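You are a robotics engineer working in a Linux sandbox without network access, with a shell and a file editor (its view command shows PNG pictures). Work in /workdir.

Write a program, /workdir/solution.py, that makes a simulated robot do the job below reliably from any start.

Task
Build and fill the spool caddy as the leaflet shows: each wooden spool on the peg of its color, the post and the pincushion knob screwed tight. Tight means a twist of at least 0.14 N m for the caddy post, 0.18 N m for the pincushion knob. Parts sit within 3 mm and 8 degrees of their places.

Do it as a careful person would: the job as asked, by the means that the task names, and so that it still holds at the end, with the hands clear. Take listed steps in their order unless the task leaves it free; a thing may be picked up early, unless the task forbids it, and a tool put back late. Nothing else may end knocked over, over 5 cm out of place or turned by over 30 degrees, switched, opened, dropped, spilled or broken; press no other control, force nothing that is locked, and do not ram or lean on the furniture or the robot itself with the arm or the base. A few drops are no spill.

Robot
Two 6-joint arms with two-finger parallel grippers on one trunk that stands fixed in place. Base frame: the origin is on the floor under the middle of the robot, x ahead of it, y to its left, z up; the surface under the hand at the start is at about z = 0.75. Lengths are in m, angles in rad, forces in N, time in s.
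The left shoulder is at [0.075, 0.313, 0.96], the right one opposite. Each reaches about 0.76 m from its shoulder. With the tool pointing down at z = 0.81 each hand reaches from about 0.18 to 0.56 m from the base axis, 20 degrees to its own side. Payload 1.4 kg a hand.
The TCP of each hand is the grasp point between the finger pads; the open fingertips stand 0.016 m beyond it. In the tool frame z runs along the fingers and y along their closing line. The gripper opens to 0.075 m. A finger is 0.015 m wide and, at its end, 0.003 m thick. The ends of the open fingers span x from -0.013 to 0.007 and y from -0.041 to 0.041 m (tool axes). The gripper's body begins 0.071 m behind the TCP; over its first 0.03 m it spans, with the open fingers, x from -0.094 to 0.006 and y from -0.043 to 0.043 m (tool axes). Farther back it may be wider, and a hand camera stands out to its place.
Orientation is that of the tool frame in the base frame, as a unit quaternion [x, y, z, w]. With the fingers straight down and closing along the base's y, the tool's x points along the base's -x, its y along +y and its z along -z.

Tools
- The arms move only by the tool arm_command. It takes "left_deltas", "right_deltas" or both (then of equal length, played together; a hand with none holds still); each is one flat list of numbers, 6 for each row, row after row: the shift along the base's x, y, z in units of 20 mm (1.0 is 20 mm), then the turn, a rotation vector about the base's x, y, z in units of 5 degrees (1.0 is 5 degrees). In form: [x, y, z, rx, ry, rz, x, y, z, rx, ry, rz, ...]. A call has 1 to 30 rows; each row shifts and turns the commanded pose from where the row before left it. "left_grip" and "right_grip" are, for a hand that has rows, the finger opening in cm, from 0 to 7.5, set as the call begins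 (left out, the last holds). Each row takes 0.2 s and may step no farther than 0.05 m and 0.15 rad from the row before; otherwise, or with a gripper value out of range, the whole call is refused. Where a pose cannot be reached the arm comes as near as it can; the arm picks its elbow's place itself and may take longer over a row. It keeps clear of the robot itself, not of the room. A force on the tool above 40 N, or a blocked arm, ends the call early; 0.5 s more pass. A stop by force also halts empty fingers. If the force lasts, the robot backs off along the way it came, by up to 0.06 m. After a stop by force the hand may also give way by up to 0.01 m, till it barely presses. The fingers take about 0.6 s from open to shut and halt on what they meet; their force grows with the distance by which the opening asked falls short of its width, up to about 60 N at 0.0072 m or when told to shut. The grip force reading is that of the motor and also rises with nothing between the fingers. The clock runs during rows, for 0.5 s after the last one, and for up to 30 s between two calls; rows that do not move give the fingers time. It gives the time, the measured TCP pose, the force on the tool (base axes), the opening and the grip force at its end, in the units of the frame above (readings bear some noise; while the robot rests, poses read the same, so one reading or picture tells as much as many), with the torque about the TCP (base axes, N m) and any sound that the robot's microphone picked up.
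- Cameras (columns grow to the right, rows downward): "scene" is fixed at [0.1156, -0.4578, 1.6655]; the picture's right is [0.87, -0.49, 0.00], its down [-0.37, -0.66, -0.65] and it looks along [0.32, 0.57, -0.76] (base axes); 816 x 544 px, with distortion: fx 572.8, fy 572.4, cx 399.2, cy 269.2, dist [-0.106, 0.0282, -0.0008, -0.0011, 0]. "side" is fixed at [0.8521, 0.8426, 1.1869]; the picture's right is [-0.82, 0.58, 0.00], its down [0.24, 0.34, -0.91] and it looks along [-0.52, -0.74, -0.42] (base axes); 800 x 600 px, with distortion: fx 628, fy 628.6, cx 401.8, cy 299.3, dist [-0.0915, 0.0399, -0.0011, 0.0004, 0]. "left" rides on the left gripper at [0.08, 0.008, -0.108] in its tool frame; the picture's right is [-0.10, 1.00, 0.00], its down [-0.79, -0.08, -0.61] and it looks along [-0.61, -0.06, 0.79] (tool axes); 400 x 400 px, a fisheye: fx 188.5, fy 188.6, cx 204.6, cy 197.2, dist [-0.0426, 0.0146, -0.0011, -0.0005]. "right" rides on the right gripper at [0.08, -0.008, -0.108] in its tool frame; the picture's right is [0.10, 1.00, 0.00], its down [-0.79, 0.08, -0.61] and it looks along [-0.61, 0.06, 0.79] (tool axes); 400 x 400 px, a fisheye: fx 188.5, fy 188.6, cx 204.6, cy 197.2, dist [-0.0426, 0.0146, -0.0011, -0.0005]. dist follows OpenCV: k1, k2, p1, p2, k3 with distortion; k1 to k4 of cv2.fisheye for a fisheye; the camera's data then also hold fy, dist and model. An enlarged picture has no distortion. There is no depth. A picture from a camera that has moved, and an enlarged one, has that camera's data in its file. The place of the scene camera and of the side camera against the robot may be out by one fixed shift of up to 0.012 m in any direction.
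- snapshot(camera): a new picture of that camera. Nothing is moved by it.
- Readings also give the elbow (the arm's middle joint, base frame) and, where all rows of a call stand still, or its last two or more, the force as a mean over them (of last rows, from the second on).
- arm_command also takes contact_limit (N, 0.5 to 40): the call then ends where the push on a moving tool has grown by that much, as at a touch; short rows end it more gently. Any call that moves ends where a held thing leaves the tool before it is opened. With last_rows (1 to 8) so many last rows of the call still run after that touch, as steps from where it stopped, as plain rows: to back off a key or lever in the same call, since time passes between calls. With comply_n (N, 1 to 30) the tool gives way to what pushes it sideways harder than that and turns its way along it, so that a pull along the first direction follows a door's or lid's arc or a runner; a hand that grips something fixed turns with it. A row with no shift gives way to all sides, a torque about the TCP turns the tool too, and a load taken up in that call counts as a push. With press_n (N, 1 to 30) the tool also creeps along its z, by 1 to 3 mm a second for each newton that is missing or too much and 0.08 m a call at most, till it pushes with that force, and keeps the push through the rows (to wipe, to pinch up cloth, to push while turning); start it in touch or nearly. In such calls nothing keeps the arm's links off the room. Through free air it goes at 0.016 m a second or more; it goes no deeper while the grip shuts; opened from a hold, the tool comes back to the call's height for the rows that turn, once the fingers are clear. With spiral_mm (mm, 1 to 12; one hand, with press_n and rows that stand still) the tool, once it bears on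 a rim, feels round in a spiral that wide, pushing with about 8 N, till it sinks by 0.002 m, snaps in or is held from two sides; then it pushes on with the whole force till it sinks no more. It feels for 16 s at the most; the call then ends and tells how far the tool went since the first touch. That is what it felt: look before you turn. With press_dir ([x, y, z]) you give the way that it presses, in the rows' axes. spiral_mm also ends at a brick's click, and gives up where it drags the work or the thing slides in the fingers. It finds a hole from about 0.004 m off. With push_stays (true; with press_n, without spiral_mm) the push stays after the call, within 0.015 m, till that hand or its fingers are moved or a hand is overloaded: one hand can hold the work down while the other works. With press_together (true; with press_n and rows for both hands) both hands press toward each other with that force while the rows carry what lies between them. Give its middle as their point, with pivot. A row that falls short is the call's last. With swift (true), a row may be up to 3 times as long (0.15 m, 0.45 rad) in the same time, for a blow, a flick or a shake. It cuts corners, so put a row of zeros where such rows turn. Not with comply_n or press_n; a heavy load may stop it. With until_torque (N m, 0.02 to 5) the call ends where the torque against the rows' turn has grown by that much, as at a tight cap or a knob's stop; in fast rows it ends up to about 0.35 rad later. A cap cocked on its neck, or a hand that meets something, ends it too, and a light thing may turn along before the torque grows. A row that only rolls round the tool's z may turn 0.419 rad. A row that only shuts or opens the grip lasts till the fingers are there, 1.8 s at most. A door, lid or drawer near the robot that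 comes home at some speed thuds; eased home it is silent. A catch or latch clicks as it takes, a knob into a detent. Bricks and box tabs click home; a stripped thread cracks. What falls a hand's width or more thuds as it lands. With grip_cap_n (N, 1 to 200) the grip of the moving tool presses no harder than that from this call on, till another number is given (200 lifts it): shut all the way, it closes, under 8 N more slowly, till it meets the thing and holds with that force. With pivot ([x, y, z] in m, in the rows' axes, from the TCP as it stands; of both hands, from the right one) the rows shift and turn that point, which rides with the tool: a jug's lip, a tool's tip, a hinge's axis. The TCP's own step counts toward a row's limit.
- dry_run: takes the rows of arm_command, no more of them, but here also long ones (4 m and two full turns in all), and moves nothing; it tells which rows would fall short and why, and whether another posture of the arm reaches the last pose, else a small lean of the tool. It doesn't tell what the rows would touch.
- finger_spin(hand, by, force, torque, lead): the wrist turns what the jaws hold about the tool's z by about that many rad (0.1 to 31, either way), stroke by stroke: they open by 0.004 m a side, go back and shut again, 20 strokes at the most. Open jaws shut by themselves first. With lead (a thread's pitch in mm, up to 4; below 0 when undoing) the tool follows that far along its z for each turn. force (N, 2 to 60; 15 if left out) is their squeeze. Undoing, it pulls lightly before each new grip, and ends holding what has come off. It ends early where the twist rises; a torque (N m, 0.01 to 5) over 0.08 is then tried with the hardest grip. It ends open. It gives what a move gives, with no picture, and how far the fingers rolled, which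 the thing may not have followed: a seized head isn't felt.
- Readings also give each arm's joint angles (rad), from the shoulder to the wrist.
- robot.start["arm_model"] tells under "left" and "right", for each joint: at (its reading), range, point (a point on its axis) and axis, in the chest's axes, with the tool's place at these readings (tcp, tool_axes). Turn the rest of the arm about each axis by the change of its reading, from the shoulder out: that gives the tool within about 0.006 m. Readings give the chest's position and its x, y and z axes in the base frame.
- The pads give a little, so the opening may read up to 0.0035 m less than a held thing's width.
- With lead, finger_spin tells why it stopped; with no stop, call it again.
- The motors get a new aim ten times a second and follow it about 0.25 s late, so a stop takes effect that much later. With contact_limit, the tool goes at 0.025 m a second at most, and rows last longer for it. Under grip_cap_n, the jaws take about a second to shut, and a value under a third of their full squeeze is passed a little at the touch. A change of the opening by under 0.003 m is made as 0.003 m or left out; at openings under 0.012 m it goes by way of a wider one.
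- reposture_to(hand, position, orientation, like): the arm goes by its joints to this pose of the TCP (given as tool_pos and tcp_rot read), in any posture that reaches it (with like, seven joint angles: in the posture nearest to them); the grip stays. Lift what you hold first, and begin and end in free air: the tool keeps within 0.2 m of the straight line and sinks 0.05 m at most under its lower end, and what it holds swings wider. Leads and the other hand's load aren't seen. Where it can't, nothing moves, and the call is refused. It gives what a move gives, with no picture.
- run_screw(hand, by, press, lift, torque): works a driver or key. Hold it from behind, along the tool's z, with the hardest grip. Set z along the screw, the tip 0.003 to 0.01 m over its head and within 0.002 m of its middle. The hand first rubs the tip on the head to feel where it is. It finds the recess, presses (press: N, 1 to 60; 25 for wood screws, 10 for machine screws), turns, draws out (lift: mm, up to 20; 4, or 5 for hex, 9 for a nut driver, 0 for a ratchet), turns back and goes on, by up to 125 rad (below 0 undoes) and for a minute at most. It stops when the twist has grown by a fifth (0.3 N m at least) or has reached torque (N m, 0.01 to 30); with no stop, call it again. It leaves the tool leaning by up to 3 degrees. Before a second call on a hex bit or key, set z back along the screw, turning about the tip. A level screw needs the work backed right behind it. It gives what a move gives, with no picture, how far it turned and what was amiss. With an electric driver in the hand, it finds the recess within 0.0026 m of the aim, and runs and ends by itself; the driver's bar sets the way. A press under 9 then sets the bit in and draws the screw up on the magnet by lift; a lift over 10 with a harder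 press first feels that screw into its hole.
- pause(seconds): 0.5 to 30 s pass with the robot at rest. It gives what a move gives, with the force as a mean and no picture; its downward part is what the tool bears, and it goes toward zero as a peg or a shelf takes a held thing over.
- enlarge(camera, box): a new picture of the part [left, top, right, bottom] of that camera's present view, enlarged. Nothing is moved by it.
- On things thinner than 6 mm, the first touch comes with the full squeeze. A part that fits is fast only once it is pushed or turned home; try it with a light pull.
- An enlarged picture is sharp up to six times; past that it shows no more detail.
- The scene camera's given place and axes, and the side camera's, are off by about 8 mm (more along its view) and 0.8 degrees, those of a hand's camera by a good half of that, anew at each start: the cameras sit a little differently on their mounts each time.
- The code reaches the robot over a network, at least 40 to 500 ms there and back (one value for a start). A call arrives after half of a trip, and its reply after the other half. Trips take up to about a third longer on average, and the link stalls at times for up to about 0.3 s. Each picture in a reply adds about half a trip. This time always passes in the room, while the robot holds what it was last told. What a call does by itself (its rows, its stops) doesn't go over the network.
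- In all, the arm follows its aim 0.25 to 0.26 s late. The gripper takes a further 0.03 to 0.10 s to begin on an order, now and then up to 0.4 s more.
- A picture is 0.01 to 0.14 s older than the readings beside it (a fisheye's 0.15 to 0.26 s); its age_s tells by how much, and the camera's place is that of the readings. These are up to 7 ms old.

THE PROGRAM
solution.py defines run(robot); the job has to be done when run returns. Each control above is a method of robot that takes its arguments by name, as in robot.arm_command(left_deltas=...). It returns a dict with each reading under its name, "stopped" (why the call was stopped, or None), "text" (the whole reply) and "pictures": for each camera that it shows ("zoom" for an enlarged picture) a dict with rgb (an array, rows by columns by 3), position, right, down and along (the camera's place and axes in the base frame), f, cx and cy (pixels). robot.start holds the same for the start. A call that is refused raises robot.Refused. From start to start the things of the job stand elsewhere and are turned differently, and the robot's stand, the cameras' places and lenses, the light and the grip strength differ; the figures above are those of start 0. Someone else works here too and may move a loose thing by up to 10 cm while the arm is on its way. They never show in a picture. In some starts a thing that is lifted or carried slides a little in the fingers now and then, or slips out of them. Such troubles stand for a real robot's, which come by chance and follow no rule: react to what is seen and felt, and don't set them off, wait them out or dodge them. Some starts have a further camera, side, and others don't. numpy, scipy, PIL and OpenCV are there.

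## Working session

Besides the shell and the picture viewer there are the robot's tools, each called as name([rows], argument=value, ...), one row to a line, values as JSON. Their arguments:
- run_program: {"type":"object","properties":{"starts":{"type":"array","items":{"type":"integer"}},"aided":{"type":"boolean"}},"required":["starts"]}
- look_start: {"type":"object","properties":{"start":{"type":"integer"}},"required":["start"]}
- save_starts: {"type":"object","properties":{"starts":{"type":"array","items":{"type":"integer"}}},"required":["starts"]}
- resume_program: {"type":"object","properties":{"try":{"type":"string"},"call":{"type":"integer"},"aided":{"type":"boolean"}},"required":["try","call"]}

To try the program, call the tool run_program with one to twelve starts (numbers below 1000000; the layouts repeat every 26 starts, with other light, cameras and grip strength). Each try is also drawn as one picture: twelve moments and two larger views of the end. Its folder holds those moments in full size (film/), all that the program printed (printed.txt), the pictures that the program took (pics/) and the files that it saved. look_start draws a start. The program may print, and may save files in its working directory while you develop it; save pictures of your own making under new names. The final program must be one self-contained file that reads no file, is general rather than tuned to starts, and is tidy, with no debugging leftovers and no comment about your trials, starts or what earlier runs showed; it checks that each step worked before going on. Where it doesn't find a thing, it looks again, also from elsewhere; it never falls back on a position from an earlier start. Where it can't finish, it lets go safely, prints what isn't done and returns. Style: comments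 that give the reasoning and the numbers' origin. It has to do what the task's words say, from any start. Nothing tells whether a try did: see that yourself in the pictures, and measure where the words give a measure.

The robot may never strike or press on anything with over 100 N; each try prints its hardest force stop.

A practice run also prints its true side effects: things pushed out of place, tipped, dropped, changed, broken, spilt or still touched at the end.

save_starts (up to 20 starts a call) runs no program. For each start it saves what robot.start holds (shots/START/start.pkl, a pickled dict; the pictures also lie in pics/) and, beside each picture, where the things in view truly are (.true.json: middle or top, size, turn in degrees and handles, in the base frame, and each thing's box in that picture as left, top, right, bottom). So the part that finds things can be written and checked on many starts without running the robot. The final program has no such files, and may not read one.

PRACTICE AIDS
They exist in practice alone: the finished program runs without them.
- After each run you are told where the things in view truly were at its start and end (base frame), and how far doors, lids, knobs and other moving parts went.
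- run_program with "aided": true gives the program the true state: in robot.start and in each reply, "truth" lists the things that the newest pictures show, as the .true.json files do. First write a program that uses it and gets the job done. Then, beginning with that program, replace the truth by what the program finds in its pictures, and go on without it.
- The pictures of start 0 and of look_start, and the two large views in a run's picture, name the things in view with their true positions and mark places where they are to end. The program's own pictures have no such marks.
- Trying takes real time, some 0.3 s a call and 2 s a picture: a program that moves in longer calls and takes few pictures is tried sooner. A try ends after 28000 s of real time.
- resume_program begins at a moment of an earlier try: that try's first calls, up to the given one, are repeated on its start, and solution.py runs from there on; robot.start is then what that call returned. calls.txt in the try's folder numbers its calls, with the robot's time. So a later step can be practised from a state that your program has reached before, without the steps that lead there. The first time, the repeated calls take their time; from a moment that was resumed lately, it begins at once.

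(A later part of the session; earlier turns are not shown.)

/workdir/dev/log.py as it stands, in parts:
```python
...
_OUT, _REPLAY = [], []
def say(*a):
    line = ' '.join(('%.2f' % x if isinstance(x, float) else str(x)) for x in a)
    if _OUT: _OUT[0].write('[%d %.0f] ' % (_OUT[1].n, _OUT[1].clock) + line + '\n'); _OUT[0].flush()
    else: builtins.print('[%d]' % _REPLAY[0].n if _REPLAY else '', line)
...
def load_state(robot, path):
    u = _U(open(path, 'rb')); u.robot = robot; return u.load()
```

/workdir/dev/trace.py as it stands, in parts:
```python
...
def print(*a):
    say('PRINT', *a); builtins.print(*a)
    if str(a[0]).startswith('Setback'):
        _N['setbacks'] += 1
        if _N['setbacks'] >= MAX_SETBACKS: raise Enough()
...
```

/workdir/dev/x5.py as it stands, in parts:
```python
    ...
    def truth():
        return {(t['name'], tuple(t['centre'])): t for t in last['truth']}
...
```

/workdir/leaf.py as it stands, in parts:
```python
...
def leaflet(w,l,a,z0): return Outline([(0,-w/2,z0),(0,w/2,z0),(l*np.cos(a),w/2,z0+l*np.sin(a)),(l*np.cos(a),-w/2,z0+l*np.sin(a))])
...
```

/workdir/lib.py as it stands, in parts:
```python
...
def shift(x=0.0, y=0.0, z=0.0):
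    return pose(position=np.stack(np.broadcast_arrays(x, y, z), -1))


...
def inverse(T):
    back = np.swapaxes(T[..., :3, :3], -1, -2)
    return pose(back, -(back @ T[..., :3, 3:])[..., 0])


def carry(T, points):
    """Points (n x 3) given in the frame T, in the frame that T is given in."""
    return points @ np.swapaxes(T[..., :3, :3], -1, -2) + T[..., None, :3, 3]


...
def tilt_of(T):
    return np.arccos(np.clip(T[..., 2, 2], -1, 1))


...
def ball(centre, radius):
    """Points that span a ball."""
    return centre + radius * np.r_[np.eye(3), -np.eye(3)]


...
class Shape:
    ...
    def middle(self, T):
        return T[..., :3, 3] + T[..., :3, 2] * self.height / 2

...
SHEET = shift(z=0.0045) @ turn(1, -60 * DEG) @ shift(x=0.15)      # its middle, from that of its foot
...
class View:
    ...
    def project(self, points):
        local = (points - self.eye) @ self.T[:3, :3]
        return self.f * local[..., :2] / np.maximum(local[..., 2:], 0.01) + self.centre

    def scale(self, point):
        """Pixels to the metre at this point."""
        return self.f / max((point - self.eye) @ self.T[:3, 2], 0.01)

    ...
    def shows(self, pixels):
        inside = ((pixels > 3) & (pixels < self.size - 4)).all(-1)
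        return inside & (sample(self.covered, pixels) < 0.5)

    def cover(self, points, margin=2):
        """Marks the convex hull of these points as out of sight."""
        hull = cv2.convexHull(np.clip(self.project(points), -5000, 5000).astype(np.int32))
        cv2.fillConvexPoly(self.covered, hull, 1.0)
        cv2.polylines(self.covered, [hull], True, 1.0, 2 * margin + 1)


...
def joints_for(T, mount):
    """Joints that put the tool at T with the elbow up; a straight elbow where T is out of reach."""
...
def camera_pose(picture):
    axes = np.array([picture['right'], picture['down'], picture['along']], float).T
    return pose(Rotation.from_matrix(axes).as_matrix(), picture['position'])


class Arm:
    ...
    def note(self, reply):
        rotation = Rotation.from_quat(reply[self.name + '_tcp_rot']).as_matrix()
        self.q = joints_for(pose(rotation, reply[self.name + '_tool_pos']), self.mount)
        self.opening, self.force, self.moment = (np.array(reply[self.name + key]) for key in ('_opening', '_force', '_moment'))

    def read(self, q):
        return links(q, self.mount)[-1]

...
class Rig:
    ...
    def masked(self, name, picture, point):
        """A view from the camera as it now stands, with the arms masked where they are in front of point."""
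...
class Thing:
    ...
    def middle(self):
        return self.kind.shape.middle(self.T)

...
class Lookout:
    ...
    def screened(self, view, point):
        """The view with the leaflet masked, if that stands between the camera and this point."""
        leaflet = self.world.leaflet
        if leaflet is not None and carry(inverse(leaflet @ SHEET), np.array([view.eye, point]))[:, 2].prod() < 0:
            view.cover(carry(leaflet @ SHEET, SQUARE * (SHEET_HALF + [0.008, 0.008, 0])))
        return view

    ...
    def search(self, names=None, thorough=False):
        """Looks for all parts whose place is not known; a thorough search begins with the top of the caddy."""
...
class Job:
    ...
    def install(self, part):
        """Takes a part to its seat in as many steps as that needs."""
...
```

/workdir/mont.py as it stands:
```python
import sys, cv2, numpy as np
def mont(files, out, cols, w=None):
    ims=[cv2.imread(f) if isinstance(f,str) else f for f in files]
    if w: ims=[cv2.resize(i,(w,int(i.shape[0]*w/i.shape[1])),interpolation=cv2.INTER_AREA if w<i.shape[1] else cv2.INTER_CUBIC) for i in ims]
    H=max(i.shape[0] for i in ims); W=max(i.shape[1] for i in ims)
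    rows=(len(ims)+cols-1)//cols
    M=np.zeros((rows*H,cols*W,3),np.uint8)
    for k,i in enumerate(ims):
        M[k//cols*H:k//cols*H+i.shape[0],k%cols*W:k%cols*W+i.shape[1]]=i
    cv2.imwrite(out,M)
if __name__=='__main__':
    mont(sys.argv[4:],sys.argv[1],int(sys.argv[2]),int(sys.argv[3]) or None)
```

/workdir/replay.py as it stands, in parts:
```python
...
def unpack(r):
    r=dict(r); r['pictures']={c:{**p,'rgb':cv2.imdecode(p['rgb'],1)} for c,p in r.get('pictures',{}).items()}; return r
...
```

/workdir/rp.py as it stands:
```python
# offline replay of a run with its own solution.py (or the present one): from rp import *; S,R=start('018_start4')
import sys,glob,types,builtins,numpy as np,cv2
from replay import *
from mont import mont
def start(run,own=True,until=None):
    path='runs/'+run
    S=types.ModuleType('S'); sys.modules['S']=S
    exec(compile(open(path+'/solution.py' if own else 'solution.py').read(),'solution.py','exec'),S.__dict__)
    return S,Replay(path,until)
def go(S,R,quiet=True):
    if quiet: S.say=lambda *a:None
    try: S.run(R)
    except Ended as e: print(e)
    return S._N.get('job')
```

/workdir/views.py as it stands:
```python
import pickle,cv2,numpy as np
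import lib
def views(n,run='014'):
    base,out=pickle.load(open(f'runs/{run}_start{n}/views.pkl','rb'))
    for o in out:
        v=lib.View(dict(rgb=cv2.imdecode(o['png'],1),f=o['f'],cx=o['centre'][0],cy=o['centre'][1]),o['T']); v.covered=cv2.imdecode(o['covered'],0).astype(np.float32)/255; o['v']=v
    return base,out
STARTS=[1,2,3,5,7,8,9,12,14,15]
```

```bash
cd /workdir && cat >> rp.py <<'E'
def resume(run,state,own=True,until=None):
    """S, R, job at a saved state"""
    import re
    S,R=start(run,own,until)
    R.n=1+int(re.search(r'STATE %s after call (\d+)'%state,open('runs/%s/say.txt'%run).read()).group(1))
    for name,k,r in R.log[:R.n]:
        for t in r.get('truth',[]): R.truth[t['name'] + (str(t['centre']) if 'bobbin' in t['name'] else '')]=t
    S._REPLAY[:]=[R]
    return S,R,S.load_state(R,'runs/%s/state_%s.pkl'%(run,state))
E
cat > t52.py <<'E'
from rp import *
np.set_printoptions(precision=3,suppress=True,linewidth=200)
S,R,job=resume('029_start15',4,until=476)
os_,orr=S.sightings,S.recognise
def s(view,kind,c,r):
    o=os_(view,kind,c,r); 
    if o: print(R.n-1,'sight',[(round(float(a),2),(p*1000).round().tolist()) for a,p in o])
    return o
def rec(view,kind,near,radius,others=()):
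    f=orr(view,kind,near,radius,others); print(R.n-1,'recog',kind.name,near,f and (round(f.support,2),round(f.seen),round(f.weakest,2),kind.shape.middle(f.T),round(S.tilt_of(f.T)/S.DEG))); return f
S.sightings,S.recognise=s,rec
try: job.install(job.world.parts[5])
except Ended as e: print(e)
E
OMP_NUM_THREADS=1 python3 t52.py 2>&1 | cut -c1-220
```

```text
[402] plan white [478 355 779] t0 left cost 0.26 seat pitch 35 open 44 q [ 0.13  0.51  0.5   0.05 -0.01 -0.02] cpu 2.53
403 recog white spool [0.48 0.36 0.78] None
404 recog white spool [0.48 0.36 0.78] (np.float64(0.57), 54, np.float64(0.49), array([0.48, 0.38, 0.81]), 95)
[407]   hover [-1.9  28.98 26.56] [476 384 806] t85 REPLAN
[407] plan white [476 384 806] t85 left cost 3.31 seat pitch 62 open 44 q [ 0.4   0.5   0.86 -0.66 -0.61  0.37] cpu 1.82
408 recog white spool [0.48 0.38 0.81] None
409 recog white spool [0.48 0.38 0.81] None
[410]   GONE white [476 384 806] t85
412 sight [(0.54, [190.0, -180.0, 768.0]), (0.5, [444.0, 45.0, 768.0]), (0.24, [242.0, -180.0, 768.0])]
413 sight [(0.53, [180.0, -454.0, 768.0]), (0.52, [189.0, -177.0, 768.0]), (0.34, [231.0, -206.0, 768.0])]
414 sight [(0.53, [430.0, 184.0, 768.0]), (0.49, [226.0, 271.0, 768.0]), (0.26, [429.0, 393.0, 768.0])]
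415 sight [(0.53, [176.0, -458.0, 768.0]), (0.43, [366.0, -490.0, 768.0]), (0.41, [294.0, -746.0, 768.0])]
416 sight [(0.15, [429.0, 400.0, 768.0])]
417 sight [(0.54, [603.0, 39.0, 768.0]), (0.51, [657.0, -148.0, 768.0]), (0.46, [674.0, 180.0, 768.0])]
418 sight [(0.47, [656.0, -147.0, 768.0]), (0.16, [525.0, -199.0, 768.0])]
419 sight [(0.56, [532.0, 260.0, 768.0]), (0.5, [450.0, 202.0, 768.0]), (0.48, [675.0, 169.0, 768.0])]
420 sight [(0.31, [564.0, -672.0, 768.0]), (0.3, [561.0, -722.0, 768.0]), (0.2, [561.0, -620.0, 768.0])]
422 recog white spool [0.53 0.26 0.77] None
423 recog white spool [ 0.19 -0.18  0.77] None
424 recog white spool [0.6  0.04 0.77] None
425 recog white spool [0.43 0.18 0.77] None
426 recog white spool [ 0.66 -0.15  0.77] None
427 recog white spool [0.44 0.04 0.77] None
428 recog white spool [0.45 0.2  0.77] None
429 recog white spool [0.23 0.27 0.77] None
430 recog white spool [0.68 0.17 0.77] None
431 recog white spool [ 0.23 -0.21  0.77] None
432 recog white spool [0.43 0.39 0.77] None
433 recog white spool [ 0.24 -0.18  0.77] None
434 recog white spool [ 0.53 -0.2   0.77] None
435 sight [(0.62, [448.0, 274.0, 768.0])]
436 sight [(0.54, [684.0, 180.0, 768.0]), (0.53, [663.0, 93.0, 768.0]), (0.52, [710.0, 36.0, 768.0])]
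437 sight [(0.22, [544.0, -249.0, 768.0])]
438 sight [(0.61, [450.0, 274.0, 768.0]), (0.57, [567.0, 274.0, 768.0]), (0.5, [630.0, 228.0, 768.0])]
439 sight [(0.49, [596.0, -720.0, 768.0]), (0.41, [591.0, -668.0, 768.0]), (0.36, [580.0, -619.0, 768.0])]
440 sight [(0.43, [646.0, 497.0, 768.0]), (0.42, [810.0, 570.0, 768.0]), (0.42, [608.0, 420.0, 768.0])]
441 recog white spool [0.45 0.27 0.77] None
442 recog white spool [0.57 0.27 0.77] None
443 recog white spool [0.68 0.18 0.77] None
444 recog white spool [0.66 0.09 0.77] None
445 recog white spool [0.71 0.04 0.77] None
446 recog white spool [0.63 0.23 0.77] None
447 recog white spool [0.65 0.5  0.77] None
448 recog white spool [0.61 0.42 0.77] None
449 recog white spool [ 0.54 -0.25  0.77] (np.float64(0.85), 40, np.float64(0.45), array([ 0.54, -0.27,  0.75]), 4)
450 sight [(0.5, [446.0, 180.0, 768.0]), (0.38, [428.0, 6.0, 768.0]), (0.06, [402.0, -38.0, 768.0])]
452 sight [(0.61, [468.0, 212.0, 768.0]), (0.39, [510.0, 480.0, 768.0]), (0.19, [170.0, 354.0, 768.0])]
453 sight [(0.24, [215.0, -455.0, 768.0]), (0.09, [466.0, -455.0, 768.0]), (0.09, [394.0, -620.0, 768.0])]
454 sight [(0.49, [510.0, 619.0, 768.0]), (0.46, [338.0, 724.0, 768.0]), (0.33, [468.0, 715.0, 768.0])]
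455 sight [(0.57, [810.0, -86.0, 768.0]), (0.55, [672.0, -16.0, 768.0]), (0.52, [669.0, -86.0, 768.0])]
456 sight [(0.39, [646.0, -166.0, 768.0]), (0.26, [780.0, -120.0, 768.0]), (0.16, [639.0, -216.0, 768.0])]
457 sight [(0.57, [476.0, 217.0, 768.0]), (0.46, [624.0, 480.0, 768.0]), (0.43, [632.0, 220.0, 768.0])]
458 sight [(0.41, [768.0, -540.0, 768.0]), (0.23, [758.0, -760.0, 768.0]), (0.14, [642.0, -518.0, 768.0])]
459 sight [(0.49, [603.0, 691.0, 768.0]), (0.45, [624.0, 472.0, 768.0]), (0.39, [516.0, 608.0, 768.0])]
460 recog white spool [0.47 0.21 0.77] None
461 recog white spool [ 0.81 -0.09  0.77] None
462 recog white spool [ 0.67 -0.02  0.77] None
463 recog white spool [ 0.67 -0.09  0.77] (np.float64(0.58), 109, np.float64(0.39), array([ 0.67, -0.08,  0.78]), 75)
464 recog white spool [0.45 0.18 0.77] None
465 recog white spool [0.51 0.62 0.77] None
466 recog white spool [0.62 0.48 0.77] (np.float64(0.53), 67, np.float64(0.32), array([0.62, 0.47, 0.75]), 116)
467 recog white spool [0.63 0.22 0.77] (np.float64(0.78), 57, np.float64(0.31), array([0.63, 0.23, 0.76]), 32)
468 recog white spool [0.51 0.48 0.77] None
469 recog white spool [ 0.65 -0.17  0.77] None
470 recog white spool [0.43 0.01 0.77] None
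471 recog white spool [ 0.78 -0.12  0.77] None
472 recog white spool [ 0.64 -0.22  0.77] None
473 recog white spool [ 0.47 -0.46  0.77] None
474 recog white spool [ 0.4  -0.04  0.77] None
[475] search None False cpu 51.29 white err [ 102 -437   -9] t0; purple err [3 5 0] t0; blue err [1 6 0] t0; tier err [-2  2  0] t0; knob err [-2  1  0] t0; bobbin err [-3  2  0] t0; bobbin err [-3  2  0] t0; bobbin err 
[475]   hover [ 201.21 -455.46  -36.11] [678 -71 770] t75 REPLAN
[475] plan white [678 -71 770] t75 NONE
[475] plan white [678 -71 770] t75 NONE
[475] plan white [678 -71 770] t75 NONE
[475] plan white [678 -71 770] t75 NONE
[475] plan white [678 -71 770] t75 NONE
Traceback (most recent call last):
  File "/workdir/t52.py", line 12, in <module>
    try: job.install(job.world.parts[5])
         ~~~~~~~~~~~^^^^^^^^^^^^^^^^^^^^
  File "solution.py", line 2199, in install
    raise Trouble(f'no hand can get at the {part.kind.name}')
S.Trouble: no hand can get at the white spool
```

```bash
cd /workdir && cat t37.py | head -60; cat lab2.py | head -60; ls rec | head; ls shots | wc -l
```

```text
# stats of recorded recognise() calls
from lib import *
import pickle,glob,sys
np.set_printoptions(precision=2,suppress=True,linewidth=200)
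K={k.name:k for k in [BASE_KIND,POST_KIND,TIER_KIND,KNOB_KIND,BOBBIN_KIND,THIMBLE_KIND,*SPOOL_KINDS.values()]}
def load(pat='*'):
    for f in sorted(glob.glob('rec/%s.pkl'%pat)):
        yield from pickle.load(open(f,'rb'))
def view_of(r):
    rgb=cv2.imdecode(r['png'],1); v=View(dict(rgb=rgb,f=r['f'],cx=r['c'][0],cy=r['c'][1]),r['T'])
    v.covered=np.unpackbits(r['cov'])[:rgb.shape[0]*rgb.shape[1]].reshape(rgb.shape[:2]).astype(np.float32); return v
def truth_of(r,v,p):
    word={'upper tier':'tier','caddy post':'post'}.get(r['kind'],r['kind'].split()[0])
    c=[t for t in r['truth'] if word in t[0].split()]
    if not c: return 9,None
    d=[length(np.cross(t[1]-v.eye,unit(p-v.eye))) for t in c]; i=int(np.argmin(d)); return d[i],c[i]
if __name__=='__main__':
  rows=[]
  for r in load():
    if not r['fit']: continue
    v=view_of(r); k=K[r['kind']]; T,sup,seen=r['fit']; m=k.shape.middle(T); others=[(K[n].shape,t) for n,t in r['others']]
    d,t=truth_of(r,v,m)
    v0=view_of(r); v0.covered[:]=0; allw=visible_edges(v0,k.shape,T)[3].sum()
    sp=colour_spots(v,k.shape,T,others); like={f:float(sample(v.likeness(f),p).mean()) for f,p in sp.items()}
    allc=np.hstack([sample(v.likeness(f),p) for f,p in sp.items()]).mean()
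    ok=d<0.012 and t is not None
    rows.append((ok,r['kind'],sup-k.support,seen/allw,like.get(k.colour,0),allc))
    if not ok or sup-k.support<0.2 or seen/allw<0.7: print('T' if ok else 'F',r['run'][9:],r['n'],r['cam'],r['caller'][:4],r['kind'].split()[0 if 'spool' in r['kind'] else -1],'sup%+.2f seen %.0f share %.2f col %.2f all %.2f'%(sup-k.support,seen,seen/allw,like.get(k.colour,0),allc),(m*1000).round().astype(int),'t%.0f'%(tilt_of(T)/DEG),'d%.0f'%(d*1000), t and 't%d'%t[2])
  print(len(rows),sum(r[0] for r in rows))
from lib import *
import lib, time
from views import views, STARTS
from mont import mont
np.set_printoptions(precision=2, suppress=True, linewidth=200)
def kind_of(name):
    w=name.split()[0]
    return SPOOL_KINDS.get(w) or {'caddy post':POST_KIND,'upper caddy tier':TIER_KIND,'pincushion knob':KNOB_KIND,'brass thimble':THIMBLE_KIND,'pink-wound steel bobbin':BOBBIN_KIND}.get(name)
def draw(view, items, k=1):
    im = cv2.resize(view.rgb[..., ::-1], None, fx=k, fy=k, interpolation=cv2.INTER_CUBIC)
    for shape, T in items:
        for u in visible_edges(view, shape, T, [i for i in items if i[1] is not T and hasattr(i[0], 'cast')], 5)[1]:
            cv2.circle(im, tuple(np.round(((u + 0.5) * k - 0.5) * 16).astype(int).tolist()), 14, (255, 255, 0), -1, cv2.LINE_AA, 4)
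    return im
024_start0.pkl
024_start1.pkl
024_start2.pkl
024_start3.pkl
024_start5.pkl
024_start8.pkl
027_start0.pkl
027_start1.pkl
027_start10.pkl
027_start11.pkl
16
```

```bash
cd /workdir && cat > t53.py <<'E'
# collects views that show the loose white spool: wh/run.pkl
from rp import *
import pickle,os,re
os.makedirs('wh',exist_ok=True)
for run in sys.argv[1:]:
    try: S,R,job=resume(run,'survey')
    except Exception as e: print(run,'skip',e); continue
    rig,w=job.rig,job.world; n0=R.n
    last=max(int(m) for m in re.findall(r'\[(\d+) \d+\] overview',open('runs/%s/say.txt'%run).read()))
    tb=[t for name,k,r in R.log[:n0] for t in r.get('truth',[]) if t['name']=='caddy base'][-1]
    off=np.r_[w.base.T[:2,3]-tb['centre'][:2],0]; out=[]; count={}
    for n,(name,k,r) in enumerate(R.log):
        if 'refused' in r: continue
        if name!='enlarge':
            if 'left_tool_pos' in r:
                for a in rig.arms: a.note(r)
            continue
        if n<last: continue
        t=[t for t in r.get('truth',[]) if t['name'].startswith('white')]
        if not t or t[0]['centre'][2]>0.789: continue
        c=np.array(t[0]['centre'])+off; pic=unpack(r)['pictures']['zoom']; cam=k['camera']
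        for a in rig.arms:
            if a.name==cam: a.q=S.joints_for(S.camera_pose(pic)@S.inverse(a.camera_read),a.mount)
        v=job.lookout.screened(rig.masked(cam,pic,c),c)
        if not v.shows(v.project(S.ball(c,0.02))).all(): continue
        wide=v.size[0]/v.scale(c); key=(cam,wide>0.25,tuple((v.eye*10).round()),tuple((c*30).round()))
        count[key]=count.get(key,0)+1
        if count[key]>(2 if wide>0.25 else 1): continue
        v.cover(S.carry(w.leaflet@S.SHEET@S.shift(x=0.025),S.SHEET_CORNERS*[5/6,1,1]))
        out.append(dict(run=run,n=n,cam=cam,png=r['pictures']['zoom']['rgb'],f=v.f,c=v.centre,T=v.T,cov=np.packbits(v.covered>0.5),middle=c,tilt=t[0]['tilt'],wide=wide,base=w.base.T))
    pickle.dump(out,open('wh/%s.pkl'%run,'wb')); print(run,len(out),flush=True)
E
ls runs | grep "^02[4-9]" | tr '\n' ' '; ls runs | grep "^02[4-9]" | OMP_NUM_THREADS=1 xargs -n 4 -P 2 python3 t53.py 2>&1 | tr '\n' ';'
```

```text
024_start0 024_start1 024_start11 024_start12 024_start13 024_start15 024_start2 024_start3 024_start4 024_start5 024_start7 024_start8 025_start13 026_start0 026_start11 026_start13 026_start15 026_start4 026_start5 026_start7 026_start8 027_start0 027_start1 027_start10 027_start11 027_start12 027_start13 027_start14 027_start2 027_start4 027_start6 027_start7 027_start9 028_start10 029_start0 029_start10 029_start14 029_start15 029_start3 029_start38 029_start39 029_start4 029_start5 029_start7 029_start8 029_start9 024_start0 22;024_start13 6;024_start15 7;024_start1 7;024_start2 9;024_start3 10;024_start11 15;024_start4 8;024_start12 26;024_start5 13;024_start7 10;024_start8 13;025_start13 skip [Errno 2] No such file or directory: 'runs/025_start13/log.pkl';026_start0 10;026_start15 5;026_start11 6;026_start4 11;026_start5 7;026_start13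 4;026_start7 9;026_start8 8;027_start11 11;027_start0 11;027_start12 10;027_start1 8;027_start13 8;027_start10 11;027_start2 9;027_start14 20;027_start4 10;027_start6 10;027_start7 11;027_start9 8;028_start10 skip 'NoneType' object has no attribute 'group';029_start0 8;029_start14 12;029_start10 11;029_start15 15;029_start39 11;029_start3 5;029_start4 8;029_start38 12;029_start5 11;029_start7 11;029_start8 12;029_start9 11;
```

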